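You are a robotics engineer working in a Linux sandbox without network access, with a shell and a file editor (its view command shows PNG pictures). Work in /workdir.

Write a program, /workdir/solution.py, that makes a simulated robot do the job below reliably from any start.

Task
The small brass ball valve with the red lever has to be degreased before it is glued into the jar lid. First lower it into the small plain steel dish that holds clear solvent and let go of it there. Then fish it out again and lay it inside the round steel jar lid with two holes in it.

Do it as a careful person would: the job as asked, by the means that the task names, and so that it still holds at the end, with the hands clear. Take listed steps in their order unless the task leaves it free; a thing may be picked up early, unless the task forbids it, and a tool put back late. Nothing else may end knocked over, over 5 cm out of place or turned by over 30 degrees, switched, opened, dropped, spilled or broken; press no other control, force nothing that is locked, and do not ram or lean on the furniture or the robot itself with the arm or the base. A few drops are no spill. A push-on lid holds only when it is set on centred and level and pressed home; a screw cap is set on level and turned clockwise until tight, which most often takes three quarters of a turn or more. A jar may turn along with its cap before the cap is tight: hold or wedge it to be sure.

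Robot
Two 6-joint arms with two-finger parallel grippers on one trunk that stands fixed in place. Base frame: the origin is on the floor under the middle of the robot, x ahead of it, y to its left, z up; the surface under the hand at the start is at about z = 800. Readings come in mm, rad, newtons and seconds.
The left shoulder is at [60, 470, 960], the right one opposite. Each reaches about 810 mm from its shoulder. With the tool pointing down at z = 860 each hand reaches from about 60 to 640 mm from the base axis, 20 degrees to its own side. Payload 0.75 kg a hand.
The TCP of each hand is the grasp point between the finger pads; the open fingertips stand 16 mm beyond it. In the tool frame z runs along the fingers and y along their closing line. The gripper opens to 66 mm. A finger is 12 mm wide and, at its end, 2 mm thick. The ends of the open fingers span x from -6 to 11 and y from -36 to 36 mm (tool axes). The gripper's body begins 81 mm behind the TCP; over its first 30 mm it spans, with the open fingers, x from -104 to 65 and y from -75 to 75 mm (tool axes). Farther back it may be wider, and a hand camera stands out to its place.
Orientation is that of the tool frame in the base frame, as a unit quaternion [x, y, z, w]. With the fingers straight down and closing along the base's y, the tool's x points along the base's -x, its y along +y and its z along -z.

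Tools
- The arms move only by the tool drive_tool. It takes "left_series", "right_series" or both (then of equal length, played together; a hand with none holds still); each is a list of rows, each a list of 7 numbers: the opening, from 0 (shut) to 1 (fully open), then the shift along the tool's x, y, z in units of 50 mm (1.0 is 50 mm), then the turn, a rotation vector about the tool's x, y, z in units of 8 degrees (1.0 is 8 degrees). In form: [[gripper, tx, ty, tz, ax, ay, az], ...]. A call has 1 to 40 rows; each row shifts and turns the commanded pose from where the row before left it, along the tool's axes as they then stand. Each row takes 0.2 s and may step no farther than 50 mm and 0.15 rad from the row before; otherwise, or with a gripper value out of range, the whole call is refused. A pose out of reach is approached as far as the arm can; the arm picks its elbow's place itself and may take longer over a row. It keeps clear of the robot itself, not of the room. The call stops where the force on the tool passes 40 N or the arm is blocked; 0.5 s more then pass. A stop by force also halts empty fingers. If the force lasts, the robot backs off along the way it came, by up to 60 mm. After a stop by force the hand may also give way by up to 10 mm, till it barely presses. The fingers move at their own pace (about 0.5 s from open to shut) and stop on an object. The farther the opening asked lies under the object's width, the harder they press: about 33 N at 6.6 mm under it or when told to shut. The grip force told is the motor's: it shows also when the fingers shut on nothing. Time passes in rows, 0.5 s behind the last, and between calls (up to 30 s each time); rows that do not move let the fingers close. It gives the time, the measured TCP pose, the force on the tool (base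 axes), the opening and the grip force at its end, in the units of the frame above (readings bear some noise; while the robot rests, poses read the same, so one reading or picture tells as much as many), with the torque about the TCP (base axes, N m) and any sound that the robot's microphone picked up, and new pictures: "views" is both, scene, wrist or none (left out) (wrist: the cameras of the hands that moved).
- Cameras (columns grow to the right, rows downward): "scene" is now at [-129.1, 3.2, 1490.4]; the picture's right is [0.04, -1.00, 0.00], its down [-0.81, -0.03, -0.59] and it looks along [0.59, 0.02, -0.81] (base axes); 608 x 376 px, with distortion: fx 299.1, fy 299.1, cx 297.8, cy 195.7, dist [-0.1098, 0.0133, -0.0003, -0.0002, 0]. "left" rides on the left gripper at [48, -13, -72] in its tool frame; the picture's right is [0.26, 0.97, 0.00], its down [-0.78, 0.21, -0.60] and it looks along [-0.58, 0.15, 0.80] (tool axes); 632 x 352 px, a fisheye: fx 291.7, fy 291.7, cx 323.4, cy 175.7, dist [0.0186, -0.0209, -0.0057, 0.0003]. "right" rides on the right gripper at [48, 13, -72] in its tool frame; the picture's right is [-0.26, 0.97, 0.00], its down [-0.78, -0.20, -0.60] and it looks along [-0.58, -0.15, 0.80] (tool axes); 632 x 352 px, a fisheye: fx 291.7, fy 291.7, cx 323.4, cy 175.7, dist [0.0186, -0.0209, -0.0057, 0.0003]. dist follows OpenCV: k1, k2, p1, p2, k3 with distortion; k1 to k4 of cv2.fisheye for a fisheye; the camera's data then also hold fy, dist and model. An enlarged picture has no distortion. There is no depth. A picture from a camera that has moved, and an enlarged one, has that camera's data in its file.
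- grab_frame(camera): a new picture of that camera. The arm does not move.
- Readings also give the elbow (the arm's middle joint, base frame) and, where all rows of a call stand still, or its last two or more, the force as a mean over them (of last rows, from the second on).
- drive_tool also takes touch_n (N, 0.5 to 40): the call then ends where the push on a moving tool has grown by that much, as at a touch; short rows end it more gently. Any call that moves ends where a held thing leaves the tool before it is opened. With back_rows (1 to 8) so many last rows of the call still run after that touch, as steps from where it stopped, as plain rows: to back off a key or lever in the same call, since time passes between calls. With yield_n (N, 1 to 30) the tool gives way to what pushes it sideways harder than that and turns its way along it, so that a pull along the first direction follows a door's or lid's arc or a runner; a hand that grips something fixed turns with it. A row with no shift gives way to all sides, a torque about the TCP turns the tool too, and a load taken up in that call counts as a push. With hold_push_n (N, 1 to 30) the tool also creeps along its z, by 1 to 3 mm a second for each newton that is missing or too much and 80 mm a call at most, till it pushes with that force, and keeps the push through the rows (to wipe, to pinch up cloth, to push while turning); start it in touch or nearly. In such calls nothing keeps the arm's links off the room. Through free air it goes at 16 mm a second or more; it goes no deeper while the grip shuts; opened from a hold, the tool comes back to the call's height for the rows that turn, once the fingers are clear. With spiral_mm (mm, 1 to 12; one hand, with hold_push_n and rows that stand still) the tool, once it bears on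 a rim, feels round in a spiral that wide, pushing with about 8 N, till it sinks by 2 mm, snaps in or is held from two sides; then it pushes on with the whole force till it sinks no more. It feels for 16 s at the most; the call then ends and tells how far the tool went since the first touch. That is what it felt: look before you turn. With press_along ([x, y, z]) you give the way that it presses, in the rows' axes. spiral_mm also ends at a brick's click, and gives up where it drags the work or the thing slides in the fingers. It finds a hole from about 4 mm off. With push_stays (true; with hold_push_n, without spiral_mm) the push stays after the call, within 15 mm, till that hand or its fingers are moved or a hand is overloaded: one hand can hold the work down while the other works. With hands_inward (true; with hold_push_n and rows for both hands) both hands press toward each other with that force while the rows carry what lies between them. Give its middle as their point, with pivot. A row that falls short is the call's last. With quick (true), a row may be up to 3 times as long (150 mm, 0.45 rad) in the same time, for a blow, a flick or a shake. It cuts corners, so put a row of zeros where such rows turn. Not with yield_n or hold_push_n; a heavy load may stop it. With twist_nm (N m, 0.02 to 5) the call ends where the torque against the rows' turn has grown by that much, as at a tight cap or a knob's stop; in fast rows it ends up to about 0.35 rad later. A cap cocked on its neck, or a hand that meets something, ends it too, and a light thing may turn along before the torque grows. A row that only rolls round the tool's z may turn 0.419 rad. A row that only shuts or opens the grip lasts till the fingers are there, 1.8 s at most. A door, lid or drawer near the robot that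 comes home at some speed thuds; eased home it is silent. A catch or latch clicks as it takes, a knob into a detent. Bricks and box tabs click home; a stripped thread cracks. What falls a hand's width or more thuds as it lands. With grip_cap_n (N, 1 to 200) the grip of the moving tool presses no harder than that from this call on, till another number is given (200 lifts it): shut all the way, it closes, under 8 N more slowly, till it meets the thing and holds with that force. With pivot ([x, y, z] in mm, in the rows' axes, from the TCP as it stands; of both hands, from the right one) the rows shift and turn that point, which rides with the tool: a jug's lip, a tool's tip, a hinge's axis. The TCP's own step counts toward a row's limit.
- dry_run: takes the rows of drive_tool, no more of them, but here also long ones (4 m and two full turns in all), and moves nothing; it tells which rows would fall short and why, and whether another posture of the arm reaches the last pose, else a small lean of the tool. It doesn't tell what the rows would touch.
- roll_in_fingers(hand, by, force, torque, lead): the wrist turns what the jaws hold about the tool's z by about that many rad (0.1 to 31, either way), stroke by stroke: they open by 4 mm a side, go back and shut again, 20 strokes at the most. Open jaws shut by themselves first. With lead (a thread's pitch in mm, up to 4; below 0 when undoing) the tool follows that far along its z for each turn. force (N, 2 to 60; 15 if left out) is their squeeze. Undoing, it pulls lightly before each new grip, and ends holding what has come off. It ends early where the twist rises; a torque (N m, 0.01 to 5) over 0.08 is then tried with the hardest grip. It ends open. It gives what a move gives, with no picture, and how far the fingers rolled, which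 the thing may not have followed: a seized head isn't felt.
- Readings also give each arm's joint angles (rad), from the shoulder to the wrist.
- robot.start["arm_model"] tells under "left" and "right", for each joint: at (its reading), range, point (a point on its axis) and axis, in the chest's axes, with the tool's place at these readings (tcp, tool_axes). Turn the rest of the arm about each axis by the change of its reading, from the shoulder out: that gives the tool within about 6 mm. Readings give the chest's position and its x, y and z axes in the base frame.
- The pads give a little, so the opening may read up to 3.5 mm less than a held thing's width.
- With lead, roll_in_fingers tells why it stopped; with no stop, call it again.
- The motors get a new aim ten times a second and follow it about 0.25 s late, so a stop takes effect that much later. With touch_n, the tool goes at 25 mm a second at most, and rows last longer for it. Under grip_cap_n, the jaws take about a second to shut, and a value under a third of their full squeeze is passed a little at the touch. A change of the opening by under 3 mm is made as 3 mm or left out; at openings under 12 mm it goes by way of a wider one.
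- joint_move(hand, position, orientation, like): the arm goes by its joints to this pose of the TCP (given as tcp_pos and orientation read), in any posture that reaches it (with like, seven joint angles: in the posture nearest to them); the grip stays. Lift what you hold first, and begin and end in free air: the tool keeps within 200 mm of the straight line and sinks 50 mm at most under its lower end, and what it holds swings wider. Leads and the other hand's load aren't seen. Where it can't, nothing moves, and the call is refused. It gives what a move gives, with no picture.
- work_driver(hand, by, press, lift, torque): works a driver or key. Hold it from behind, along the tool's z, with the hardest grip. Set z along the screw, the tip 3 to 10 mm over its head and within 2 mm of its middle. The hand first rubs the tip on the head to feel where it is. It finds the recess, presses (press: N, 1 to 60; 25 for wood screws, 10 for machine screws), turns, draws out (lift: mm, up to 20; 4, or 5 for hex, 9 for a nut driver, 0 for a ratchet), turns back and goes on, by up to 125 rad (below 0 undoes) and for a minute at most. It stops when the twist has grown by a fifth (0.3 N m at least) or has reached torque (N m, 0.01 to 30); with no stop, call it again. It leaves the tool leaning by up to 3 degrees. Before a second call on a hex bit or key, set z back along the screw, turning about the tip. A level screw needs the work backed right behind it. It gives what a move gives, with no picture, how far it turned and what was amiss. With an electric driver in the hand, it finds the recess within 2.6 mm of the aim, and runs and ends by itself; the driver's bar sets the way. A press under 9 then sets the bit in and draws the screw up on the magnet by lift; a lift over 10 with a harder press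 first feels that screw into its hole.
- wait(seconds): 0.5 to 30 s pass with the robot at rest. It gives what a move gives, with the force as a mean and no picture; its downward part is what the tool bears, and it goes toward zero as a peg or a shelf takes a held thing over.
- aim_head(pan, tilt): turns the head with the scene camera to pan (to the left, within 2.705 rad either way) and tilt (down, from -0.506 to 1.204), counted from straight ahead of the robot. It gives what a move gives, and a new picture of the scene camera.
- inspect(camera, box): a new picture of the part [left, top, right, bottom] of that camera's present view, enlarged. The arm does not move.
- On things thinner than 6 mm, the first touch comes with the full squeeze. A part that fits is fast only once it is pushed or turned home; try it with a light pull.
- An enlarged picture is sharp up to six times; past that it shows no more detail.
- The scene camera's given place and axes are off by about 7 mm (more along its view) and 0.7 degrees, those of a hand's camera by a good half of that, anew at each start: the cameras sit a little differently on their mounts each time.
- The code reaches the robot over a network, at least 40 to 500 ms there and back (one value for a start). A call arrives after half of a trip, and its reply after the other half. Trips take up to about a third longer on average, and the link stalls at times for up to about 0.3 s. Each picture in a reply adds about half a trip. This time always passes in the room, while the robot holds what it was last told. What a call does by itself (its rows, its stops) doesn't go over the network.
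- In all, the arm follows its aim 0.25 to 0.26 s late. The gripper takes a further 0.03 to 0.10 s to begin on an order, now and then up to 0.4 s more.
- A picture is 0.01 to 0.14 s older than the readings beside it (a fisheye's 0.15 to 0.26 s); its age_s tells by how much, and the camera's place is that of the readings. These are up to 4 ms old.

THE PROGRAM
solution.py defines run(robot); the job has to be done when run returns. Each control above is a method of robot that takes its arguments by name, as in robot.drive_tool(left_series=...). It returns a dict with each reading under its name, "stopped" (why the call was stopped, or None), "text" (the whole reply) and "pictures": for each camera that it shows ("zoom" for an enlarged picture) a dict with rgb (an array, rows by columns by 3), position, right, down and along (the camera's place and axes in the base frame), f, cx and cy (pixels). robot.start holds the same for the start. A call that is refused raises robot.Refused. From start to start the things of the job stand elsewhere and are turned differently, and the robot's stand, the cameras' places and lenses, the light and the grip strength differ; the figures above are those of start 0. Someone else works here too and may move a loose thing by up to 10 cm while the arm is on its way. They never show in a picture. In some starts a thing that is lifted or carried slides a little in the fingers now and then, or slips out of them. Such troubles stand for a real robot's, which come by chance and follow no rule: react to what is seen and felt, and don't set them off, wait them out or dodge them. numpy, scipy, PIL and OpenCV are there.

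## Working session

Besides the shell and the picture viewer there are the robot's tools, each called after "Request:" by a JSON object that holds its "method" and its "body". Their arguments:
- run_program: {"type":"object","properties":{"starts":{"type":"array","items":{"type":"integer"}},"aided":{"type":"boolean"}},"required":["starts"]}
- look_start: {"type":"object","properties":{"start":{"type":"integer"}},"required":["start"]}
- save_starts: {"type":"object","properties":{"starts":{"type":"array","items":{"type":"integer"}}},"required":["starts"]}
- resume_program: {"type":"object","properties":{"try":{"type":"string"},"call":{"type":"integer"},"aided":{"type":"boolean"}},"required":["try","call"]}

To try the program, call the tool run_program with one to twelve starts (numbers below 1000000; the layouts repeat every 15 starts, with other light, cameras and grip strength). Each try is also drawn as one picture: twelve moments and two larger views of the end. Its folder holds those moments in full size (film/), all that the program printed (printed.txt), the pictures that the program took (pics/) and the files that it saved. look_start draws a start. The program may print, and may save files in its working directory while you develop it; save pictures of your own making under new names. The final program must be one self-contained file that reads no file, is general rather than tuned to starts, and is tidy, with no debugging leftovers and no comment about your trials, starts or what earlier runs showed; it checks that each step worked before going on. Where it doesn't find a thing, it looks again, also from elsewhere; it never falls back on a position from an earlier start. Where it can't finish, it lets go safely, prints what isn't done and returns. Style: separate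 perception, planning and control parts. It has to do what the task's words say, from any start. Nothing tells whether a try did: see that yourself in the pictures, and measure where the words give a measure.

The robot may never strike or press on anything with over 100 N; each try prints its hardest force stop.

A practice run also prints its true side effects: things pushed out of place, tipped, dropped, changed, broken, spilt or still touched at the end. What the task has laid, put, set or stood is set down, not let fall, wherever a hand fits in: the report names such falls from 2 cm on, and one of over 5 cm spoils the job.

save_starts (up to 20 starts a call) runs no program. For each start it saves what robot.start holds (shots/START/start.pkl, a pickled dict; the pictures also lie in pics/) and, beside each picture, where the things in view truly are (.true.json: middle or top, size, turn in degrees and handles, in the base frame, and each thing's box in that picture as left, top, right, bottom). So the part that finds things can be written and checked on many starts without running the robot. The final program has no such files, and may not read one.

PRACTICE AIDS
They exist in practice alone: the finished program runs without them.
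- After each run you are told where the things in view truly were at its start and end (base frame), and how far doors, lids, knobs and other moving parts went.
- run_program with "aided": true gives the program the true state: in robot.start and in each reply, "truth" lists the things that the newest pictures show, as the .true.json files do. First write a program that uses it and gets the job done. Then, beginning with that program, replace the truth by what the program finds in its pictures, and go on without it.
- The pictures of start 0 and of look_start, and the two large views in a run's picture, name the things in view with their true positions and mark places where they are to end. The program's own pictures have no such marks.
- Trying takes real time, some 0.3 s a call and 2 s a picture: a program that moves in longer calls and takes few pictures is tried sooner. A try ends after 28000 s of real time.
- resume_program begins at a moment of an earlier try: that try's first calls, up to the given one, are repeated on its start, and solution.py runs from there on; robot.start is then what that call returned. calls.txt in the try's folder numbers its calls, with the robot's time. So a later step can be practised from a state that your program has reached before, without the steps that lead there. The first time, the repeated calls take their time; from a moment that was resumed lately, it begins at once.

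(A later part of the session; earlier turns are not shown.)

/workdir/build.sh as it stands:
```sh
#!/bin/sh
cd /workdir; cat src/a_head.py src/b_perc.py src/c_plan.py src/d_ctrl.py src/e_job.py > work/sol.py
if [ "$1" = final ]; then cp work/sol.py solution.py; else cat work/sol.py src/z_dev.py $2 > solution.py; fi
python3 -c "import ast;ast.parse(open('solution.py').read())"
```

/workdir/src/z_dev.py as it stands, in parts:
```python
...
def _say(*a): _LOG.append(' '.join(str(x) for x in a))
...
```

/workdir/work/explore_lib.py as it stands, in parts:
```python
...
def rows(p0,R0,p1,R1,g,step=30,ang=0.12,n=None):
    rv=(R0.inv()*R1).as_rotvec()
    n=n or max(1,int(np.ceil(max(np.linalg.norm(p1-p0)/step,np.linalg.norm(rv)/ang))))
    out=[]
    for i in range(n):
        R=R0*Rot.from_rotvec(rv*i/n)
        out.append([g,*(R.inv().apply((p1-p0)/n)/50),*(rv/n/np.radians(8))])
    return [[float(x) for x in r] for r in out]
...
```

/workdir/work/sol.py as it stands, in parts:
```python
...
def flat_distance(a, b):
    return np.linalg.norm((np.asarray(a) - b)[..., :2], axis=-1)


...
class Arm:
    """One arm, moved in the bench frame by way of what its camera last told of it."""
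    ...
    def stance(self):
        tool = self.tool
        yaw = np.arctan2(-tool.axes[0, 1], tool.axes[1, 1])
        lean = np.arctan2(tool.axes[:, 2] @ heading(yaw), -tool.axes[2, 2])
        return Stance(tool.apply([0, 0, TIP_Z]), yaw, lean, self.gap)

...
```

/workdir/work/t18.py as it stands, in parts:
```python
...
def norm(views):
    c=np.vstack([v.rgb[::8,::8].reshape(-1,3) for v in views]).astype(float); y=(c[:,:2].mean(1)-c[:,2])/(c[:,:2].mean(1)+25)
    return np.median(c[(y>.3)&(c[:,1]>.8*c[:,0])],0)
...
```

Request:
{"method": "run_program", "body": {"starts": [20001,31112,42223,53334,64445,75556,86667,97778,108889,219990,330007,441118]}}

```text
start 20001: the program ran to its end; ended at 129 s after 77 calls; force stops 0; side effects: none; picture: runs/028_start20001/film.png
truly, at the start (base frame, mm): 
truly, at the end (base frame, mm): 
truly, parts that move: red valve lever turns from 90 (shut) to 0 (open) degrees: 24.1 at the start, 24.1 to 24.2 on the way, 24.2 at the end
Done: the valve has been in the solvent and lies in the lid.

start 31112: the program ran to its end; ended at 137 s after 78 calls; force stops 0; side effects: none; picture: runs/028_start31112/film.png
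truly, at the start (base frame, mm): 
truly, at the end (base frame, mm): 
truly, parts that move: red valve lever turns from 90 (shut) to 0 (open) degrees: 24 at the start, 24 to 24 on the way, 24 at the end
Done: the valve has been in the solvent and lies in the lid.

start 42223: the program ran to its end; ended at 152 s after 75 calls; force stops 0; side effects: none; picture: runs/028_start42223/film.png
truly, at the start (base frame, mm): 
truly, at the end (base frame, mm): 
Done: the valve has been in the solvent and lies in the lid.

start 53334: the program ran to its end; ended at 141 s after 77 calls; force stops 0; side effects: none; picture: runs/028_start53334/film.png
truly, at the start (base frame, mm): 
truly, at the end (base frame, mm): brass ball valve middle [333.0, -31.0, 810.0], turned -87.0 degrees; steel solvent dish middle [332.0, 252.0, 816.0], turned 43.0 degrees; steel jar lid middle [338.0, -31.0, 815.0], turned 97.0 degrees; brass lock nut middle [446.0, 560.0, 803.0], turned -50.0 degrees; sandpaper scrap middle [479.0, 528.0, 801.0], its own corners [[437.0, 525.0, 800.0], [471.0, 487.0, 805.0], [520.0, 531.0, 802.0], [485.0, 570.0, 802.0]], 100% lying open; blue shop towel middle [605.0, -461.0, 811.0], its own corners [[544.0, -402.0, 803.0], [540.0, -413.0, 808.0], [524.0, -423.0, 810.0], [544.0, -402.0, 818.0]], 29% lying open
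truly, parts that move: red valve lever turns from 90 (shut) to 0 (open) degrees: 24 at the start, 24 to 24.1 on the way, 24.1 at the end
Done: the valve has been in the solvent and lies in the lid.

start 64445: the program ran to its end; ended at 158 s after 78 calls; force stops 0; side effects: none; picture: runs/028_start64445/film.png
truly, at the start (base frame, mm): 
truly, at the end (base frame, mm): brass ball valve middle [347.0, -41.0, 810.0], turned -96.0 degrees; steel solvent dish middle [445.0, 151.0, 816.0], turned 178.0 degrees; steel jar lid middle [350.0, -45.0, 815.0], turned -38.0 degrees; brass lock nut middle [495.0, 560.0, 803.0], turned -50.0 degrees; sandpaper scrap middle [528.0, 528.0, 801.0], its own corners [[487.0, 525.0, 800.0], [521.0, 487.0, 805.0], [570.0, 531.0, 802.0], [535.0, 570.0, 802.0]], 100% lying open
truly, parts that move: red valve lever turns from 90 (shut) to 0 (open) degrees: 24.1 at the start, 24.1 to 24.2 on the way, 24.2 at the end
Done: the valve has been in the solvent and lies in the lid.

start 75556: the program ran to its end; ended at 164 s after 74 calls; force stops 0; side effects: none; picture: runs/028_start75556/film.png
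truly, at the start (base frame, mm): 
truly, at the end (base frame, mm): 
truly, parts that move: red valve lever turns from 90 (shut) to 0 (open) degrees: 24 at the start, 23.9 to 24 on the way, 23.9 at the end
Done: the valve has been in the solvent and lies in the lid.

start 86667: the program ran to its end; ended at 146 s after 77 calls; force stops 0; side effects: none; picture: runs/028_start86667/film.png
truly, at the start (base frame, mm): 
truly, at the end (base frame, mm): 
truly, parts that move: red valve lever turns from 90 (shut) to 0 (open) degrees: 23.9 at the start, 23.9 to 23.9 on the way, 23.9 at the end
Done: the valve has been in the solvent and lies in the lid.

start 97778: the program ran to its end; ended at 146 s after 77 calls; force stops 0; side effects: none; picture: runs/028_start97778/film.png
truly, at the start (base frame, mm): 
truly, at the end (base frame, mm): 
truly, parts that move: red valve lever turns from 90 (shut) to 0 (open) degrees: 24.1 at the start, 24.1 to 24.1 on the way, 24.1 at the end
Done: the valve has been in the solvent and lies in the lid.

start 108889: the program ran to its end; ended at 138 s after 77 calls; force stops 0; side effects: none; picture: runs/028_start108889/film.png
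truly, at the start (base frame, mm): 
truly, at the end (base frame, mm): 
truly, parts that move: red valve lever turns from 90 (shut) to 0 (open) degrees: 24 at the start, 23.9 to 24 on the way, 23.9 at the end
Done: the valve has been in the solvent and lies in the lid.

start 219990: the program ran to its end; ended at 134 s after 79 calls; force stops 0; side effects: none; picture: runs/028_start219990/film.png
truly, at the start (base frame, mm): brass ball valve middle [677.0, 121.0, 808.0], turned -90.0 degrees; steel solvent dish middle [462.0, 304.0, 816.0], turned -178.0 degrees; steel jar lid middle [332.0, 4.0, 815.0], turned -90.0 degrees; green toothpick middle [560.0, -17.0, 801.0], turned 31.0 degrees; blue toothpick middle [560.0, -1.0, 801.0], turned 14.0 degrees; red toothpick middle [560.0, 15.0, 801.0], turned 22.0 degrees; paper plate middle [645.0, -165.0, 810.0], turned -90.0 degrees; red valve lever middle [689.0, 108.0, 813.0], turned to 24.0 degrees (shut 90.0, open 0.0)
truly, at the end (base frame, mm): 
truly, parts that move: red valve lever turns from 90 (shut) to 0 (open) degrees: 24 at the start, 23.8 to 24 on the way, 23.8 at the end
Done: the valve has been in the solvent and lies in the lid.

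start 330007: the program ran to its end; ended at 141 s after 74 calls; force stops 0; side effects: none; picture: runs/028_start330007/film.png
truly, at the start (base frame, mm): 
truly, at the end (base frame, mm): brass ball valve middle [328.0, -178.0, 810.0], turned -159.0 degrees; steel solvent dish middle [330.0, 142.0, 816.0], turned -85.0 degrees; steel jar lid middle [333.0, -189.0, 815.0], turned -3.0 degrees; brass lock nut middle [445.0, 510.0, 803.0], turned -50.0 degrees; sandpaper scrap middle [478.0, 478.0, 801.0], its own corners [[437.0, 475.0, 800.0], [471.0, 437.0, 805.0], [520.0, 481.0, 802.0], [485.0, 520.0, 802.0]], 100% lying open; blue shop towel middle [605.0, -511.0, 811.0], its own corners [[544.0, -451.0, 803.0], [540.0, -463.0, 808.0], [524.0, -473.0, 810.0], [544.0, -452.0, 818.0]], 29% lying open; red valve lever middle [320.0, -194.0, 815.0], turned to 23.9 degrees (shut 90.0, open 0.0)
truly, parts that move: red valve lever turns from 90 (shut) to 0 (open) degrees: 23.9 at the start, 23.9 to 23.9 on the way, 23.9 at the end
Done: the valve has been in the solvent and lies in the lid.

start 441118: the program ran to its end; ended at 128 s after 75 calls; force stops 0; side effects: none; picture: runs/028_start441118/film.png
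truly, at the start (base frame, mm): 
truly, at the end (base frame, mm): brass ball valve middle [294.0, -12.0, 810.0], turned -95.0 degrees; steel solvent dish middle [388.0, 202.0, 816.0], turned 59.0 degrees; steel jar lid middle [298.0, -15.0, 815.0], turned 12.0 degrees; brass lock nut middle [446.0, 510.0, 803.0], turned -50.0 degrees; sandpaper scrap middle [479.0, 478.0, 801.0], its own corners [[437.0, 475.0, 800.0], [471.0, 437.0, 805.0], [520.0, 481.0, 802.0], [485.0, 520.0, 802.0]], 100% lying open; blue shop towel middle [605.0, -511.0, 811.0], its own corners [[544.0, -452.0, 803.0], [540.0, -463.0, 808.0], [524.0, -473.0, 810.0], [544.0, -452.0, 818.0]], 29% lying open
Done: the valve has been in the solvent and lies in the lid.
```

```bash
cd /workdir && cat > work/t24.py <<'EOF'
import sys,re,numpy as np
for run in sys.argv[1:]:
    L=open(run+'/dev.txt').read().split('\n')
    ves=[l for l in L if 'vessels' in l and 'lid' in l and 'dish' in l]; ref=[l for l in L if 'refind 12' in l][-2:]
    if len(ves)<2 or len(ref)<2: continue
    g=lambda l,k:np.array(re.search(r"'%s': \(array\(\[(.*?)\]"%k,l).group(1).split(','),float)
    E=[np.array(re.search(r'-> \[(.*?)\]',l).group(1).split(),float) for l in ref]
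    d=[min(np.linalg.norm(e-g(ves[1],k)) for e in E) for k in ('dish','lid')]
    if max(d)>.7: print(run[5:],np.round(d,1))
EOF
python3 work/t24.py runs/02*; sed -n '/== set_down dish/,/== set_down lid/p' runs/028_start64445/dev.txt | cut -c1-135
```

```text
020_start3059 [0.  1.8]
026_start108 [7.2 0.8]
026_start141 [0.9 0.1]
026_start157 [4.6 0.2]
028_start108889 [3.6 0.5]
028_start64445 [2.  0.2]
== set_down dish
    plan_release [454.6 147.4 811.1] yaw -10 lean 39 gap 42.9
  #31 t=64 l 16 tip [403.7 156.2 866.8] yaw -10 lean 38 gap 25.2 lag [-1.   0.2  9.1] F [ 10. -14.  -8.] grip 32.5 
  #32 t=66 l 6 tip [418.9 154.7 855.8] yaw -10 lean 39 gap 25.2 lag [ 2.4 -1.5 -2.7] F [-9. 11.  4.] grip 32.4 
    correct [18.7 11.4 -2.6] [0.3 0.7 3.7] tip [420.7 162.  860.7] yaw -8 lean 41 gap 25.2
    refind 1 125 [455.6 146.3] -> [457.5 145.7] [ 49. 100.]
    plan_release [456.5 146.8 811.1] yaw -10 lean 39 gap 42.9
  #33 t=69 l 8 tip [446.2 149.3 824. ] yaw -10 lean 39 gap 25.2 lag [ 2.5 -1.1 -2.9] F [-10.  10.   5.] grip 32.3 
    correct [19.8 11.1 -2.6] [0.2 0.4 3.8] tip [447.4 149.  824.1] yaw -9 lean 40 gap 25.2
    refind 1 125 [457.5 145.7] -> [458.8 145.9] [42. 86.]
    plan_release [457.8 147.  811.1] yaw -10 lean 39 gap 42.9
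  #34 t=72 l 5 tip [456.7 147.  811.9] yaw -10 lean 39 gap 25.2 lag [ 2.8 -0.9 -2.8] F [-10.  10.   5.] grip 32.4 
  #35 t=74 l 5 tip [457.5 145.7 812.6] yaw -10 lean 39 gap 43.2 lag [ 2.   0.3 -3.5] F [-8. 10.  5.] grip 0.0 
  #36 t=76 l 4 tip [458.7 144.7 813.9] yaw -10 lean 39 gap 43.2 lag [ 3.  -1.2  7.7] F [-2.  1. -4.] grip 0.1 
  #37 t=77 l 4 tip [460.3 143.6 819.3] yaw -10 lean 40 gap 43.2 lag [ 3.3 -2.5 14.8] F [ 4. -4. -9.] grip 0.1 
  #38 t=79 l 5 tip [439.8 147.7 853. ] yaw -10 lean 40 gap 43.2 lag [-0.8  0.2  9.9] F [ 10. -10.  -8.] grip 0.1 
    correct [19.4 10.7 -3.1] [0.2 0.8 3.8] tip [439.3 147.2 852.3] yaw -10 lean 40 gap 43.2
    refind 1 125 [458.8 145.9] -> [458.4 146. ] [ 58. 100.]
    find_valve 1 [457.1 150.8 811.5] yaw -12 roll 3 pitch 0 score 0.72
== pick
    plan_grasp [458.3 145.5 806.6] yaw -12 lean 15 gap 46.9 w 26.9
  #41 t=90 l 7 tip [438.2 148.5 879.2] yaw -12 lean 15 gap 47.2 lag [ 2.   0.7 -3.2] F [-14.  13.  -1.] grip 0.1 
  #42 t=92 l 6 tip [445.6 145.4 854.5] yaw -12 lean 15 gap 47.2 lag [ 1.9  2.2 -6.5] F [-4.  2.  5.] grip 0.1 
    correct [10.2  3.7 -1.6] [-0.2  2.8  2. ] tip [435.8 138.2 856. ] yaw -14 lean 13 gap 47.2
    refind 1 125 [458.4 146. ] -> [456.  146.3] [ 53. 100.]
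    find_valve 1 [456.  150.8 811.5] yaw -11 roll 3 pitch 0 score 0.70
    plan_grasp [457.4 145.5 806.6] yaw -11 lean 15 gap 46.9 w 26.9
  #43 t=96 l 3 tip [438.5 149.1 864.3] yaw -11 lean 14 gap 47.2 lag [ 0.4  0.3 11.6] F [ 14. -14.  -5.] grip 0.1 
  #44 t=98 l 10 tip [452.1 144.7 826.3] yaw -11 lean 15 gap 47.2 lag [ 1.5  1.6 -5.3] F [-4.  4.  4.] grip 0.0 
    correct [10.8  4.3 -2.1] [-0.   2.7  2.2] tip [452.8 145.3 825.8] yaw -11 lean 15 gap 47.2
    refind 1 125 [456.  146.3] -> [456.4 146.3] [ 46. 100.]
    find_valve 1 [456.2 150.7 811.5] yaw -7 roll 14 pitch 0 score 0.67
    plan_grasp [457.9 145.4 806.6] yaw -7 lean 15 gap 47.1 w 27.1
  #45 t=103 l 6 tip [456.4 147.2 806.3] yaw -7 lean 15 gap 47.2 lag [ 2.8 -0.2 -4. ] F [-12.  11.   6.] grip 0.0 
    LOCATE FAILED
    LOCATE FAILED
    find_valve 1 [456.7 151.1 811.5] yaw -7 roll 14 pitch 0 score 0.57
  #47 t=107 l 7 tip [458.4 147.3 806.5] yaw -7 lean 15 gap 25.5 lag [ 0.8 -0.3 -4.2] F [-12.  12.   4.] grip 33.1 
  #48 t=109 l 4 tip [458.5 147.3 806.8] yaw -7 lean 15 gap 25.5 lag [ 3.1 -2.6  8.1] F [-6.  5. -4.] grip 32.6 
  #49 t=111 l 4 tip [459.4 145.8 810.2] yaw -7 lean 16 gap 25.5 lag [ 4.5 -3.4 17.4] F [ 4. -4. -8.] grip 33.1 
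  #50 t=112 l 4 tip [462.2 143.1 823.1] yaw -7 lean 17 gap 25.5 lag [ 3.9 -2.9 17.4] F [ 6. -8. -8.] grip 32.6 
  #51 t=114 l 5 tip [456.  143.9 856. ] yaw -7 lean 17 gap 25.5 lag [-1.  -0.8 14.5] F [ 15. -14.  -7.] grip 33.0 
== set_down lid
```

```bash
cd /workdir && for r in 026_start108 026_start157; do echo "### $r"; grep vessels runs/$r/dev.txt | tail -1; sed -n '/== pick/,/== set_down lid/p' runs/$r/dev.txt | grep -v "correct\|LOCATE\|find_valve" | sed 's/grip.*//; s/ F .*//' | cut -c1-110 | head -48; grep "refind 12" runs/$r/dev.txt | cut -c1-80; done
```

```text
### 026_start108
    vessels {'dish': (array([396.5, 206. ]), 66.3), 'lid': (array([296.9, -65.5]), 76.5)}
== pick
    plan_grasp [625.3 117.6 805.1] yaw 0 lean 33 gap 47.0 w 27.0
  #20 t=31 l 10 tip [577.7 120.3 875.4] yaw 0 lean 32 gap 47.2 lag [ 1.4 -2.6  0.5]
  #21 t=33 l 7 tip [594.7 117.3 848. ] yaw 0 lean 32 gap 47.2 lag [ 2.6  0.3 -0.1]
    plan_grasp [625.1 117.7 805.2] yaw 0 lean 35 gap 46.9 w 26.9
  #22 t=36 l 6 tip [612.2 119.  819.7] yaw 0 lean 34 gap 47.2 lag [ 1.7 -1.4  1.2]
    plan_grasp [624.8 117.2 805.1] yaw -2 lean 33 gap 46.7 w 26.7
  #23 t=40 l 6 tip [623.  113.8 807.6] yaw -2 lean 33 gap 47.2 lag [ 2.8  2.1 -0.4]
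  #24 t=41 l 2 tip [622.6 114.2 805.3] yaw -2 lean 33 gap 47.2 lag [ 3.2  1.7 -0.6]
  #26 t=45 l 7 tip [624.2 113.6 804.9] yaw -2 lean 33 gap 25.4 lag [ 1.8  1.3 -0.5]
  #27 t=47 l 4 tip [623.9 113.6 805.2] yaw -2 lean 32 gap 25.4 lag [ 4.5 -0.8 15.9]
  #28 t=48 l 4 tip [625.5 113.1 807.7] yaw -2 lean 33 gap 25.4 lag [ 5.2 -2.  30.1]
  #29 t=50 l 4 tip [628.3 111.8 823.9] yaw -2 lean 34 gap 25.4 lag [ 4.6 -2.3 30.8]
  #30 t=52 l 5 tip [608.4 114.3 859.2] yaw -1 lean 34 gap 25.4 lag [ 1.3 -2.9 24.7]
== set_down dish
    plan_release [394.9 205.7 808.1] yaw -2 lean 33 gap 42.7
  #31 t=56 l 17 tip [351.5 206.7 870.2] yaw -1 lean 33 gap 25.4 lag [-0.7  0.4  5.7]
  #32 t=58 l 6 tip [364.  207.8 856.2] yaw -1 lean 33 gap 25.4 lag [ 1.8 -1.2 -3.2]
    refind 1 125 [396.5 206. ] -> [397.9 205.9] [ 43. 100.]
    plan_release [396.4 205.6 808.1] yaw -2 lean 33 gap 42.7
  #33 t=60 l 8 tip [386.7 207.  822.2] yaw -2 lean 33 gap 25.4 lag [ 1.3 -1.1 -1.2]
    refind 1 125 [397.9 205.9] -> [399.4 206. ] [ 42. 100.]
    plan_release [397.9 205.6 808.1] yaw -2 lean 33 gap 42.7
  #34 t=62 l 6 tip [396.7 206.3 809.1] yaw -1 lean 33 gap 25.4 lag [ 1.9 -1.6 -1.2]
  #35 t=64 l 5 tip [397.9 204.7 809.8] yaw -1 lean 33 gap 43.3 lag [ 0.7 -0.1 -1.9]
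  #36 t=65 l 3 tip [398.2 204.9 809.8] yaw -1 lean 33 gap 43.3 lag [ 2.4 -2.9  8.7]
  #37 t=66 l 3 tip [401.6 202.1 820.1] yaw -1 lean 34 gap 43.3 lag [ 1.2 -2.6  9.4]
  #38 t=68 l 5 tip [384.3 201.6 851.4] yaw -1 lean 35 gap 43.3 lag [-1.8  0.3  6.1]
    refind 1 125 [399.4 206. ] -> [398.1 206. ] [ 55. 100.]
== pick
    plan_grasp [399.  205.8 806.6] yaw -3 lean 15 gap 46.9 w 26.9
  #41 t=78 l 6 tip [378.4 206.8 876.8] yaw -3 lean 15 gap 47.2 lag [ 2.  -0.1 -0.7]
  #42 t=79 l 6 tip [387.6 204.7 852.7] yaw -3 lean 15 gap 47.2 lag [ 0.3  1.6 -4.6]
    refind 1 125 [398.1 206. ] -> [396.7 205.9] [ 52. 100.]
    plan_grasp [398.6 205.7 806.6] yaw 0 lean 15 gap 47.1 w 27.1
  #43 t=83 l 6 tip [396.2 201.5 826.3] yaw -0 lean 15 gap 47.2 lag [-1.3  4.  -5.3]
    refind 1 125 [396.7 205.9] -> [396.9 206.1] [ 46. 100.]
    plan_grasp [398.9 205.8 806.6] yaw 0 lean 15 gap 47.1 w 27.1
  #44 t=87 l 6 tip [399.4 205.3 808.8] yaw -0 lean 16 gap 47.2 lag [-1.9  4.4 -6.5]
  #45 t=88 l 2 tip [399.2 205.7 806.4] yaw 0 lean 16 gap 47.2 lag [-1.7  4.  -6.3]
  #47 t=92 l 7 tip [400.2 207.1 805.9] yaw -0 lean 16 gap 25.4 lag [-2.7  2.6 -5.8]
  #48 t=93 l 3 tip [399.9 207.3 806. ] yaw 0 lean 16 gap 25.4 lag [0.1 0.  4.9]
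  #49 t=95 l 3 tip [402.5 206.2 813.4] yaw 0 lean 16 gap 25.4 lag [ 0.1 -1.2  8.4]
  #50 t=96 l 6 tip [389.1 206.5 852.2] yaw 1 lean 17 gap 25.4 lag [-0.4 -0.3  9.2]
== set_down lid
    refind 12 125 [396.9 206.1] -> [397.7 198.9] [100. 100.]
    refind 12 125 [297.6 -66.4] -> [297.  -66.3] [100.  94.]
### 026_start157
    vessels {'dish': (array([322.9, 151.4]), 66.7), 'lid': (array([ 328.1, -183.6]), 77.1)}
== pick
    plan_grasp [623.9  78.3 805.8] yaw -8 lean 43 gap 46.9 w 26.9
  #20 t=32 l 10 tip [559.1  90.4 878.2] yaw -8 lean 43 gap 47.0 lag [-0.  -2.9 -2.2]
  #21 t=34 l 7 tip [582.7  84.2 850.4] yaw -8 lean 43 gap 47.0 lag [ 2.2 -0.5 -2.4]
    plan_grasp [623.8  78.6 805.7] yaw -8 lean 41 gap 46.9 w 26.9
  #22 t=38 l 7 tip [608.5  79.3 823.4] yaw -8 lean 41 gap 47.0 lag [ 2.1  1.1 -2.4]
    plan_grasp [623.9  78.7 805.7] yaw -8 lean 41 gap 46.9 w 26.9
  #23 t=42 l 7 tip [622.8  77.5 806.7] yaw -8 lean 41 gap 47.0 lag [ 2.4  2.4 -2.4]
  #25 t=45 l 7 tip [623.8  78.  806.3] yaw -8 lean 41 gap 25.4 lag [ 1.5  1.9 -2.4]
  #26 t=47 l 4 tip [624.5  78.1 808. ] yaw -8 lean 41 gap 25.4 lag [ 3.3 -0.3 13. ]
  #27 t=48 l 4 tip [624.8  77.2 809.5] yaw -8 lean 41 gap 25.4 lag [ 5.3 -1.5 28.8]
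  #28 t=50 l 4 tip [626.4  76.4 822.3] yaw -8 lean 42 gap 25.2 lag [ 5.7 -2.4 33.5]
  #29 t=52 l 6 tip [602.7  83.8 860.3] yaw -8 lean 42 gap 25.2 lag [ 0.7 -3.2 26.4]
== set_down dish
    plan_release [321.9 152.4 810.2] yaw -8 lean 37 gap 42.9
  #30 t=56 l 20 tip [274.7 159.2 871. ] yaw -8 lean 37 gap 25.2 lag [-1.9  0.3  5. ]
  #31 t=58 l 6 tip [290.2 157.5 857.1] yaw -8 lean 38 gap 25.2 lag [-0.2 -0.6 -4. ]
    refind 1 125 [322.9 151.4] -> [325.1 150.9] [ 48. 100.]
    plan_release [324.1 152.  810.2] yaw -8 lean 37 gap 42.9
  #32 t=61 l 8 tip [315.6 154.4 824.5] yaw -8 lean 37 gap 25.2 lag [ 0.5 -1.3 -3.4]
    refind 1 125 [325.1 150.9] -> [327.6 151.1] [ 40. 100.]
    plan_release [326.6 152.1 810.2] yaw -8 lean 37 gap 42.9
  #33 t=63 l 6 tip [326.5 151.9 812.2] yaw -8 lean 37 gap 25.2 lag [-0.2 -1.  -4.3]
  #34 t=64 l 2 tip [327.6 151.6 812.1] yaw -8 lean 37 gap 25.2 lag [-1.2 -0.8 -6.2]
  #35 t=66 l 5 tip [328.4 151.2 810.4] yaw -8 lean 38 gap 43.3 lag [-2.  -0.4 -4.5]
  #36 t=67 l 3 tip [328.2 151.8 810.4] yaw -8 lean 37 gap 43.3 lag [-0.2 -4.   5.7]
  #37 t=68 l 3 tip [328.7 149.7 817.1] yaw -8 lean 38 gap 43.3 lag [ 0.7 -5.   9.3]
  #38 t=70 l 5 tip [308.7 148.6 851.1] yaw -8 lean 38 gap 43.3 lag [-2.2  0.7  6.3]
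    refind 1 125 [327.6 151.1] -> [325.6 151.3] [ 57. 100.]
== pick
    plan_grasp [329.7 150.6 808.4] yaw -8 lean 37 gap 46.9 w 26.9
  #41 t=79 l 4 tip [302.8 154.1 848.4] yaw -8 lean 37 gap 47.2 lag [-2.6  0.7 -0.4]
    refind 1 125 [325.6 151.3] -> [325.9 151.3] [ 57. 100.]
    plan_grasp [329.8 150.7 808.4] yaw -8 lean 37 gap 46.9 w 26.9
  #42 t=83 l 7 tip [320.1 153.6 825. ] yaw -8 lean 37 gap 47.2 lag [ 0.4 -1.6 -3.9]
    refind 1 125 [325.9 151.3] -> [328.9 151.5] [ 52. 100.]
    plan_grasp [330.9 151.  808.2] yaw -8 lean 35 gap 46.9 w 26.9
  #43 t=86 l 6 tip [330.4 150.7 809.8] yaw -8 lean 35 gap 47.2 lag [ 0.4 -1.2 -4.4]
  #44 t=88 l 2 tip [331.2 150.6 808.7] yaw -8 lean 35 gap 47.2 lag [-0.4 -1.1 -4.8]
  #46 t=92 l 7 tip [333.3 148.7 809.5] yaw -8 lean 36 gap 25.2 lag [-2.5  0.7 -5.6]
  #47 t=93 l 3 tip [332.3 149.1 809.1] yaw -8 lean 35 gap 25.2 lag [ 0.1 -2.7  5.1]
  #48 t=94 l 3 tip [333.1 147.2 814.4] yaw -8 lean 36 gap 25.2 lag [ 0.8 -3.8 10.2]
  #49 t=96 l 6 tip [309.3 149.2 856.4] yaw -8 lean 36 gap 25.2 lag [-1.8 -0.3  6.9]
== set_down lid
    refind 12 125 [328.9 151.5] -> [322.5 146.8] [100. 100.]
    refind 12 125 [ 329.  -184.1] -> [ 328.3 -183.5] [100.  93.]
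```

```bash
cd /workdir && for r in 026_start108 026_start157 028_start108889 028_start64445; do echo "### $r";  sed -n '/== set_down lid/,$p' runs/$r/dev.txt | grep  "  #\|plan_rel" | sed 's/grip.*//' | cut -c1-130 | sed -n '1,3p;9,14p'; done; ls runs/026_start108/film; sed -n 48,53p runs/026_start108/calls.txt
```

```text
### 026_start108
    plan_release [295.3 -63.6 806. ] yaw -10 lean 15 gap 43.1
  #52 t=103 l 18 tip [280.3 -57.5 874.9] yaw -10 lean 15 gap 25.4 lag [-3.4 -2.7  1.2] F [-8. 29. -4.] 
  #53 t=105 l 5 tip [283.1 -62.2 855.7] yaw -10 lean 15 gap 25.4 lag [-0.1  0.9 -2.6] F [-2.  3.  3.] 
  #57 t=112 l 2 tip [293.3 -67.3 805.4] yaw -0 lean 15 gap 25.4 lag [-1.4  0.2 -3.7] F [-1.  2.  4.] 
  #58 t=114 l 5 tip [293.5 -66.4 803.7] yaw 0 lean 15 gap 43.3 lag [-1.6 -0.6 -2. ] F [-0. -2.  5.] 
  #59 t=115 l 4 tip [293.  -66.2 803.9] yaw 0 lean 15 gap 43.7 lag [-0.1 -4.  12.5] F [ 3. -8. -1.] 
  #60 t=116 l 4 tip [293.7 -68.  809.4] yaw -0 lean 16 gap 43.7 lag [ 0.1 -5.2 21.8] F [  6. -19.  -4.] 
  #61 t=118 l 6 tip [283.2 -66.5 844.8] yaw 0 lean 16 gap 43.7 lag [-2.4 -4.7 25. ] F [-1.  3. -9.] 
  #62 t=119 l 2 tip [281.8 -66.9 850. ] yaw 0 lean 16 gap 43.7 lag [-2.1 -4.2 23. ] F [-1.  7. -8.] 
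### 026_start157
    plan_release [ 325.4 -182.4  806.8] yaw -68 lean 37 gap 42.9
  #51 t=103 l 17 tip [ 304.9 -132.2  876.7] yaw -68 lean 37 gap 25.2 lag [ 1.  -1.8 -0.7] F [-10.  20.   0.] 
  #52 t=104 l 6 tip [ 311.7 -148.3  854. ] yaw -68 lean 37 gap 25.2 lag [ 0.7 -1.8 -1. ] F [-11.  22.   1.] 
  #56 t=112 l 4 tip [ 325.7 -181.6  808.8] yaw -68 lean 37 gap 42.4 lag [ 1.1 -3.2 16.3] F [ 1. -5. -2.] 
  #57 t=114 l 4 tip [ 327.1 -183.7  815. ] yaw -68 lean 38 gap 42.4 lag [ 0.9 -3.7 27.9] F [ 14. -32.  -7.] 
  #58 t=116 l 6 tip [ 317.  -158.2  850.4] yaw -68 lean 37 gap 42.4 lag [ 1.2 -2.1 25.5] F [ 12. -28.  -4.] 
  #60 t=119 l 4 tip [ 319.8 -159.7  867.5] yaw -68 lean 39 gap 42.4 lag [-0.6 -2.4 25.3] F [ 13. -28.  -3.] 
  #61 t=121 l 5 tip [ 312.2 -141.6  891.5] yaw -68 lean 39 gap 42.4 lag [-0.  -1.  23.8] F [ 11. -26.  -2.] 
  #62 t=127 l 26 tip [ 297.5  519.8 1083. ] yaw -0 lean 0 gap 42.4 lag [ 2.5 -0.   2. ] F [-10.  -4. -10.] 
### 028_start108889
    plan_release [ 337.3 -135.4  806.3] yaw -52 lean 29 gap 42.7
  #53 t=110 l 20 tip [ 315.9 -101.7  875.2] yaw -52 lean 29 gap 25.5 lag [-2.4 -3.2  0.8] F [-8. 24. -1.] 
  #54 t=112 l 6 tip [ 320.7 -112.8  852.2] yaw -52 lean 29 gap 25.5 lag [ 0.6 -2.1  0.7] F [-10.  22.   1.] 
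  #58 t=120 l 4 tip [ 337.8 -137.1  807.8] yaw -42 lean 29 gap 42.5 lag [-1.5 -3.8 16.4] F [ 1. -4. -1.] 
  #59 t=122 l 4 tip [ 338.  -137.5  809.8] yaw -42 lean 29 gap 42.5 lag [-0.7 -6.1 31. ] F [-0.  4. -8.] 
  #60 t=123 l 4 tip [ 340.2 -141.5  829.1] yaw -42 lean 31 gap 42.5 lag [-1.9 -4.7 28.6] F [ 13. -32.  -4.] 
  #61 t=124 l 4 tip [ 332.7 -133.2  848.9] yaw -42 lean 31 gap 42.5 lag [-2.4 -4.  27.7] F [ 12. -32.  -3.] 
  #63 t=128 l 4 tip [ 331.7 -135.4  864. ] yaw -42 lean 32 gap 42.5 lag [-1.2 -4.  29.4] F [  7. -17.  -5.] 
  #64 t=130 l 5 tip [ 321.8 -124.7  894.2] yaw -42 lean 32 gap 42.5 lag [-2.9 -1.7 25.3] F [ 11. -26.  -2.] 
### 028_start64445
    plan_release [353.4 -51.  806.4] yaw -7 lean 15 gap 43.1
  #53 t=121 l 14 tip [336.2 -46.8 876.8] yaw -7 lean 15 gap 25.5 lag [-1.3 -2.  -0.8] F [-10.  28.  -3.] 
  #54 t=123 l 5 tip [339.2 -51.4 858.6] yaw -7 lean 15 gap 25.5 lag [ 1.8  1.8 -5.6] F [ 0. -1.  4.] 
  #58 t=132 l 5 tip [354.  -50.3 804.5] yaw -7 lean 15 gap 43.2 lag [ 0.8  1.4 -5. ] F [-6. 16.  2.] 
  #59 t=134 l 4 tip [354.4 -50.6 804.6] yaw -7 lean 15 gap 43.5 lag [ 1.9 -1.6  9.7] F [  5. -11.  -1.] 
  #60 t=136 l 4 tip [355.2 -52.3 807.8] yaw -7 lean 16 gap 43.2 lag [ 2.3 -2.7 21.4] F [ 12. -29.  -4.] 
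  #61 t=137 l 4 tip [356.5 -54.3 821.7] yaw -7 lean 16 gap 43.2 lag [ 2.2 -3.5 22.6] F [  8. -21.  -6.] 
  #62 t=139 l 4 tip [350.2 -53.3 850. ] yaw -7 lean 17 gap 43.2 lag [-0.8 -1.2 20.7] F [ 12. -28.  -4.] 
  #64 t=143 l 4 tip [350.1 -54.3 864.9] yaw -7 lean 17 gap 43.2 lag [-0.1 -1.7 20.8] F [ 12. -25.  -4.] 
00_0s.png
01_9s.png
02_26s.png
03_31s.png
04_45s.png
05_57s.png
06_76s.png
07_92s.png
08_105s.png
09_111s.png
10_123s.png
11_132s.png
48 93.4 s drive_tool
49 94.7 s drive_tool
50 96.5 s drive_tool
51 99.1 s wait
52 103.4 s drive_tool
53 105.0 s drive_tool
```

```bash
cd /workdir && cat > work/x_split.py <<'EOF'


# ---- split long moves
_play0=Arm._play
def _play1(arm,rows,picture=False):
    if len(rows)<9 or arm.height>100: return _play0(arm,rows,picture)
    t0=arm.stance.tip; path=['0:%.0f'%arm.height]
    for k in range(0,len(rows),2):
        ok=_play0(arm,rows[k:k+2],picture and k+2>=len(rows)); path.append('%.0f:%.0f'%(flat_distance(arm.stance.tip,t0),arm.height))
        if not ok: break
    _say('PATH',t0[:2],'->',arm.stance.tip[:2],' '.join(path)); return ok
Arm._play=_play1
EOF
./build.sh dev work/x_split.py
```

```text
(no output)
```

Request:
{"method": "run_program", "body": {"starts": [108,157,108889,64445]}}

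```text
start 108: the program ran to its end; ended at 148 s after 105 calls; force stops 0; side effects: none; picture: runs/029_start108/film.png
truly, at the start (base frame, mm): 
truly, at the end (base frame, mm): 
truly, parts that move: red valve lever turns from 90 (shut) to 0 (open) degrees: 23.9 at the start, 23.9 to 23.9 on the way, 23.9 at the end
Done: the valve has been in the solvent and lies in the lid.

start 157: the program ran to its end; ended at 149 s after 102 calls; force stops 0; side effects: none; picture: runs/029_start157/film.png
truly, at the start (base frame, mm): 
truly, at the end (base frame, mm): 
truly, parts that move: red valve lever turns from 90 (shut) to 0 (open) degrees: 23.8 at the start, 23.8 to 23.8 on the way, 23.8 at the end
Done: the valve has been in the solvent and lies in the lid.

start 108889: the program ran to its end; ended at 153 s after 105 calls; force stops 0; side effects: none; picture: runs/029_start108889/film.png
truly, at the start (base frame, mm): 
truly, at the end (base frame, mm): 
truly, parts that move: red valve lever turns from 90 (shut) to 0 (open) degrees: 23.8 at the start, 23.7 to 23.8 on the way, 23.7 at the end
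Done: the valve has been in the solvent and lies in the lid.

start 64445: the program ran to its end; ended at 183 s after 106 calls; force stops 0; side effects: none; picture: runs/029_start64445/film.png
truly, at the start (base frame, mm): 
truly, at the end (base frame, mm): brass ball valve middle [346.0, -39.0, 810.0], turned -97.0 degrees; steel solvent dish middle [445.0, 152.0, 816.0], turned 178.0 degrees; steel jar lid middle [350.0, -45.0, 815.0], turned -38.0 degrees; brass lock nut middle [495.0, 560.0, 803.0], turned -50.0 degrees; sandpaper scrap middle [528.0, 528.0, 801.0], its own corners [[487.0, 525.0, 800.0], [521.0, 487.0, 805.0], [570.0, 531.0, 802.0], [535.0, 570.0, 802.0]], 100% lying open
truly, parts that move: red valve lever turns from 90 (shut) to 0 (open) degrees: 23.9 at the start, 23.9 to 23.9 on the way, 23.9 at the end
Done: the valve has been in the solvent and lies in the lid.
```

```bash
cd /workdir && grep PATH runs/029_*/dev.txt | sed 's/.*start//; s/.dev.txt:PATH//' | cut -c1-170; python3 work/t24.py runs/029*
```

```text
108 [607.4 113.3] -> [348.9 203.4] 0:60 10:61 39:63 83:64 136:67 189:68 234:71 264:70 274:71 274:71
108 [397.  201.8] -> [279.3 -60.7] 0:55 8:56 36:67 78:70 128:72 181:73 229:73 265:76 285:75 288:76
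108 [275.4 -69. ] -> [295.8 520.3] 0:93 9:102 43:113 97:133 167:158 246:182 334:211 415:235 486:249 541:266 577:278 590:281 590:281
108889 [619.5 119.4] -> [354.9 230.5] 0:56 10:57 37:58 78:62 131:65 183:67 231:68 266:70 284:70 287:70
108889 [386.6 222.2] -> [ 315.2 -100.8] 0:58 7:58 34:68 74:68 124:71 177:72 231:74 277:75 310:76 328:76 331:76
108889 [ 308.1 -109.1] -> [298.6 519.9] 0:96 12:99 43:109 89:126 154:146 228:170 311:196 392:220 472:238 536:254 586:272 618:280 629:284 629:284
157 [603.3  83.1] -> [274.  159.3] 0:59 9:60 35:61 76:64 125:66 181:67 235:69 283:70 317:69 334:70 338:70
157 [308.7 149.7] -> [ 305.5 -132.6] 0:56 6:57 38:67 84:70 138:71 193:73 240:75 271:76 282:75 282:76
157 [ 310.7 -140.9] -> [297.8 519.4] 0:95 10:98 39:109 88:125 149:145 226:168 307:189 389:212 470:232 540:247 596:264 637:277 658:283 660:283
64445 [664.5 111.9] -> [405.4 156.9] 0:58 11:59 43:61 90:63 145:66 198:66 238:66 260:68 263:68
64445 [437.9 146. ] -> [453.8 143.2] 0:64 2:64 10:57 15:37 16:27 16:27
64445 [454.2 143.5] -> [337.6 -47.6] 0:56 12:56 48:74 97:75 151:76 194:78 221:77 224:78
64445 [342.8 -49.4] -> [297.2 520.3] 0:92 11:97 42:111 94:129 161:154 239:181 320:208 400:233 471:247 525:263 559:278 571:282 572:282
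029_start108 [4.8 0.1]
029_start64445 [0.8 0.1]
```

```bash
cd /workdir && cat > work/x_truth.py <<'EOF'


# ---- true place of the dish after each move
_play0=Arm._play
def _play1(arm,rows,picture=False):
    ok=_play0(arm,rows,picture)
    if arm.height<80:
        r=arm.robot._r.grab_frame(camera='scene'); T=r.get('truth') or []
        if isinstance(T,dict): T=sum([v for v in T.values() if isinstance(v,list)],[])
        _say('TRUTH',[(t['name'][-9:],t.get('middle')) for t in T if any(w in t['name'] for w in ('solvent dish','ball valve'))])
    return ok
Arm._play=_play1
EOF
./build.sh dev work/x_truth.py; head -c 400 shots/110/pics/000_scene.true.json
```

```text
{"time_s": 0.0, "things": [{"name": "brass ball valve", "centre": [677.0, 121.0, 808.0], "size": [22.0, 17.0, 39.0], "yaw": -90.0, "tilt": 90, "foot_top_z": [799.0, 818.0], "box": [271, 139, 278, 151]}, {"name": "steel solvent dish", "centre": [445.0, 153.0, 816.0], "size": [132.0, 129.0, 33.0], "yaw": 178.0, "tilt": 0, "foot_top_z": [800.0, 833.0], "box": [230, 176, 278, 216]}, {"name": "steel ja
```

Request:
{"method": "run_program", "body": {"starts": [108,157], "aided": true}}

```text
start 108: the program ran to its end; ended at 139 s after 113 calls; force stops 0; side effects: none; picture: runs/030_start108/film.png
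truly, at the start (base frame, mm): 
truly, at the end (base frame, mm): 
truly, parts that move: red valve lever turns from 90 (shut) to 0 (open) degrees: 23.9 at the start, 23.9 to 24 on the way, 24 at the end
Done: the valve has been in the solvent and lies in the lid.

start 157: the program ran to its end; ended at 133 s after 109 calls; force stops 0; side effects: none; picture: runs/030_start157/film.png
truly, at the start (base frame, mm): 
truly, at the end (base frame, mm): 
truly, parts that move: red valve lever turns from 90 (shut) to 0 (open) degrees: 23.9 at the start, 23.8 to 23.9 on the way, 23.8 at the end
Done: the valve has been in the solvent and lies in the lid.
```

```bash
cd /workdir && for r in runs/030_*; do echo $r; sed -n '/== set_down dish/,$p' $r/dev.txt | grep "  #\|TRUTH\|==" | sed 's/ yaw.*gap/ gap/; s/ lag.*//; s/ t=[0-9]* l//' | paste -s -d' ' | sed 's/   #/\n#/g; s/TRUTH//g' | cut -c1-140 | head -26; done; python3 work/t24.py runs/030*
```

```text
runs/030_start108
== set_down dish
#31 17 tip [352.7 205.3 870.4] gap 25.4  []
#32 6 tip [365.3 205.8 857.3] gap 25.4  []
#33 8 tip [386.7 205.9 822.6] gap 25.4  []
#34 6 tip [397.6 205.9 809.1] gap 25.4  []
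#35 5 tip [399.8 204.8 809.8] gap 42.1  []
#36 3 tip [399.4 204.7 809.7] gap 42.1  []
#37 3 tip [402.1 201.9 819.6] gap 42.1  []
#38 5 tip [385.1 201.8 851.8] gap 42.1  [] == pick
#41 6 tip [378.2 205.3 877.6] gap 47.2  [('all valve', None), ('vent dish', None)]
#42 6 tip [387.3 203.  852.7] gap 47.2  []
#43 6 tip [395.4 200.5 827. ] gap 47.2  []
#44 6 tip [399.  205.8 808.3] gap 47.2  []
#45 2 tip [398.7 205.9 805.9] gap 47.2  []
#47 7 tip [400.5 206.9 805.7] gap 25.4  []
#48 3 tip [400.2 207.  805.8] gap 25.4  []
#49 3 tip [401.9 205.9 812.9] gap 25.4  []
#50 6 tip [389.4 207.1 853.9] gap 25.4  [] == set_down lid
#52 18 tip [279.6 -59.  876.2] gap 25.4  [('all valve', None), ('vent dish', None)]
#53 5 tip [283.3 -63.6 857.5] gap 25.4  [('all valve', None), ('vent dish', None)]
#54 7 tip [292.3 -63.8 821.8] gap 25.4  [('all valve', None), ('vent dish', None)]
#55 5 tip [293.4 -67.7 808.9] gap 25.4  [('all valve', None), ('vent dish', None)]
#56 2 tip [293.6 -67.8 805.3] gap 25.4  [('all valve', None), ('vent dish', None)]
#57 5 tip [293.6 -67.8 804.2] gap 43.3  [('all valve', None), ('vent dish', None)]
#58 4 tip [292.8 -68.2 804.9] gap 43.3  [('all valve', None), ('vent dish', None)]
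#59 4 tip [294.  -69.6 810. ] gap 43.3  [('all valve', None), ('vent dish', None)]
runs/030_start157
== set_down dish
#30 20 tip [275.4 159.  871.1] gap 25.2  []
#31 6 tip [290.4 157.2 857.9] gap 25.2  []
#32 8 tip [315.9 154.2 825.1] gap 25.2  []
#33 6 tip [325.2 151.3 811.7] gap 25.2  []
#34 2 tip [326.  150.9 811.7] gap 25.2  []
#35 5 tip [325.7 150.4 810.1] gap 43.3  []
#36 3 tip [326.1 150.2 810.5] gap 43.3  []
#37 3 tip [327.1 147.9 817.8] gap 43.3  []
#38 5 tip [307.8 148.5 850.2] gap 43.3  [] == pick
#41 4 tip [299.7 154.5 846.6] gap 47.2  []
#42 7 tip [318.4 152.8 825. ] gap 47.2  []
#43 6 tip [328.3 149.4 809.4] gap 47.2  []
#44 2 tip [328.9 149.2 808.7] gap 47.2  []
#46 7 tip [330.1 148.5 808.2] gap 25.2  []
#47 3 tip [330.8 147.8 809. ] gap 25.2  []
#48 3 tip [331.7 146.3 814.4] gap 25.2  []
#49 6 tip [307.1 146.9 856.8] gap 25.2  [] == set_down lid
#51 17 tip [ 304.6 -132.9  877.4] gap 25.2  [('all valve', None), ('vent dish', None)]
#52 6 tip [ 311.3 -148.8  853.8] gap 25.2  [('all valve', None), ('vent dish', None)]
#53 7 tip [ 319.7 -169.   820.9] gap 25.2  [('all valve', None), ('vent dish', None)]
#54 6 tip [ 324.9 -180.5  807.8] gap 25.2  [('all valve', None), ('vent dish', None)]
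#55 5 tip [ 325.3 -182.   810.1] gap 43.3  [('all valve', None), ('vent dish', None)]
#56 4 tip [ 324.9 -181.7  809.8] gap 43.3  [('all valve', None), ('vent dish', None)]
#57 4 tip [ 325.9 -182.7  815.4] gap 43.3  [('all valve', None), ('vent dish', None)]
#58 6 tip [ 316.  -158.4  849.9] gap 43.3  [('all valve', None), ('vent dish', None)] == search_valve
030_start108 [2.9 0.1]
030_start157 [0.9 0.1]
```

```bash
cd /workdir && cat > work/x_truth.py <<'EOF'


# ---- true place of the dish after each move
_play0=Arm._play
def _play1(arm,rows,picture=False):
    ok=_play0(arm,rows,picture)
    if arm.height<80 and arm.stance.tip[0]<520 and arm.stance.tip[1]>-200:
        out={}
        for cam in ('left','scene','right'):
            for t in arm.robot._r.grab_frame(camera=cam).get('truth') or []:
                if 'solvent dish' in t['name']: out['dish']=[int(x) for x in t['centre']]+[t['yaw'],t['tilt']]
            if out: break
        _say('TRUTH',out.get('dish'))
    return ok
Arm._play=_play1
EOF
./build.sh dev work/x_truth.py
```

```text
(no output)
```

Request:
{"method": "run_program", "body": {"starts": [108,108889], "aided": true}}

```text
start 108: the program ran to its end; ended at 142 s after 129 calls; force stops 0; side effects: none; picture: runs/031_start108/film.png
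truly, at the start (base frame, mm): 
truly, at the end (base frame, mm): 
truly, parts that move: red valve lever turns from 90 (shut) to 0 (open) degrees: 24 at the start, 24 to 24.2 on the way, 24.2 at the end
Done: the valve has been in the solvent and lies in the lid.

start 108889: the program ran to its end; ended at 142 s after 105 calls; force stops 0; side effects: none; picture: runs/031_start108889/film.png
truly, at the start (base frame, mm): 
truly, at the end (base frame, mm): 
truly, parts that move: red valve lever turns from 90 (shut) to 0 (open) degrees: 24 at the start, 23.9 to 24 on the way, 23.9 at the end
Done: the valve has been in the solvent and lies in the lid.
```

```bash
cd /workdir && for r in runs/031_*; do echo $r; sed -n '/== set_down dish/,$p' $r/dev.txt | grep "  #\|TRUTH\|==" | sed 's/ yaw.*gap/ gap/; s/ lag.*//; s/ t=[0-9]* l//' | paste -s -d' ' | sed 's/   #/\n#/g; s/TRUTH//g' | cut -c1-140 | head -21; done; python3 work/t24.py runs/031*
```

```text
runs/031_start108
== set_down dish
#31 17 tip [349.1 204.6 870.5] gap 25.0  None
#32 6 tip [362.2 206.1 857.9] gap 25.0  None
#33 8 tip [386.4 206.9 823.3] gap 25.0  None
#34 6 tip [396.7 205.8 809.3] gap 25.0  None
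#35 5 tip [397.8 204.5 809.4] gap 42.9  None
#36 3 tip [397.8 204.6 809.3] gap 42.9  None
#37 3 tip [400.6 202.  819.8] gap 42.9  None
#38 5 tip [382.5 200.8 852.2] gap 42.9  None == pick
#41 6 tip [377.7 205.3 878.4] gap 47.2  None
#42 6 tip [388.2 203.6 853.8] gap 47.2  None
#43 6 tip [395.4 201.5 826.9] gap 47.2  None
#44 6 tip [399.2 206.5 808.5] gap 47.2  [399, 205, 816, 116.0, 0]
#45 2 tip [399.4 206.7 806.8] gap 47.2  [399, 205, 816, 116.0, 0]
#47 7 tip [399.4 207.  805.7] gap 25.4  None
#48 3 tip [399.1 207.1 805.8] gap 25.4  None
#49 3 tip [401.4 205.4 813.2] gap 25.4  None
#50 6 tip [388.6 205.8 853.8] gap 25.4  [399, 205, 816, 116.0, 0] == set_down lid
#52 18 tip [279.9 -57.8 876.7] gap 25.4  [399, 205, 816, 116.0, 0]
#53 5 tip [282.7 -62.3 857. ] gap 25.4  [399, 205, 816, 116.0, 0]
#54 7 tip [291.8 -64.5 825.4] gap 25.4  [399, 205, 816, 116.0, 0]
runs/031_start108889
== set_down dish
#31 18 tip [355.1 228.4 869.3] gap 25.2  None
#32 6 tip [368.9 230.2 856. ] gap 25.2  [400, 224, 816, 90.0, 0]
#33 8 tip [392.4 228.8 823.7] gap 25.2  [400, 224, 816, 90.0, 0]
#34 6 tip [403.6 226.5 810.5] gap 25.2  [400, 224, 816, 90.0, 0]
#35 2 tip [404.2 226.3 810.7] gap 25.2  [400, 224, 816, 90.0, 0]
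#36 5 tip [404.3 226.3 810.9] gap 42.5  [400, 224, 816, 90.0, 0]
#37 3 tip [406.6 225.2 812.1] gap 42.5  [400, 224, 816, 90.0, 0]
#38 3 tip [407.7 224.  817.4] gap 42.5  [400, 224, 816, 90.0, 0]
#39 5 tip [389.  223.3 850.3] gap 42.5  [400, 224, 816, 90.0, 0] == pick
#42 4 tip [379.3 227.4 844.4] gap 46.6  [400, 224, 816, 90.0, 0]
#43 6 tip [395.6 227.4 824.7] gap 46.6  [400, 224, 816, 90.0, 0]
#44 6 tip [404.2 223.8 809.4] gap 46.6  [400, 224, 816, 90.0, 0]
#45 2 tip [404.7 223.1 809.2] gap 46.6  [400, 224, 816, 90.0, 0]
#47 7 tip [406.1 223.7 808.8] gap 25.2  [401, 218, 816, 90.0, 0]
#48 3 tip [407.2 223.3 809.5] gap 25.2  [401, 218, 816, 90.0, 0]
#49 3 tip [407.1 221.9 812.8] gap 25.2  [401, 218, 816, 90.0, 0]
#50 6 tip [387.3 221.1 856.2] gap 25.2  [401, 218, 816, 90.0, 0] == set_down lid
#52 20 tip [ 317.1 -104.4  875.7] gap 25.2  [401, 218, 816, 90.0, 0]
#53 6 tip [ 321.4 -114.   851. ] gap 25.2  [401, 218, 816, 90.0, 0]
#54 7 tip [ 333.7 -127.   820.5] gap 25.2  [401, 218, 816, 90.0, 0]
031_start108889 [5.9 2.9]
```

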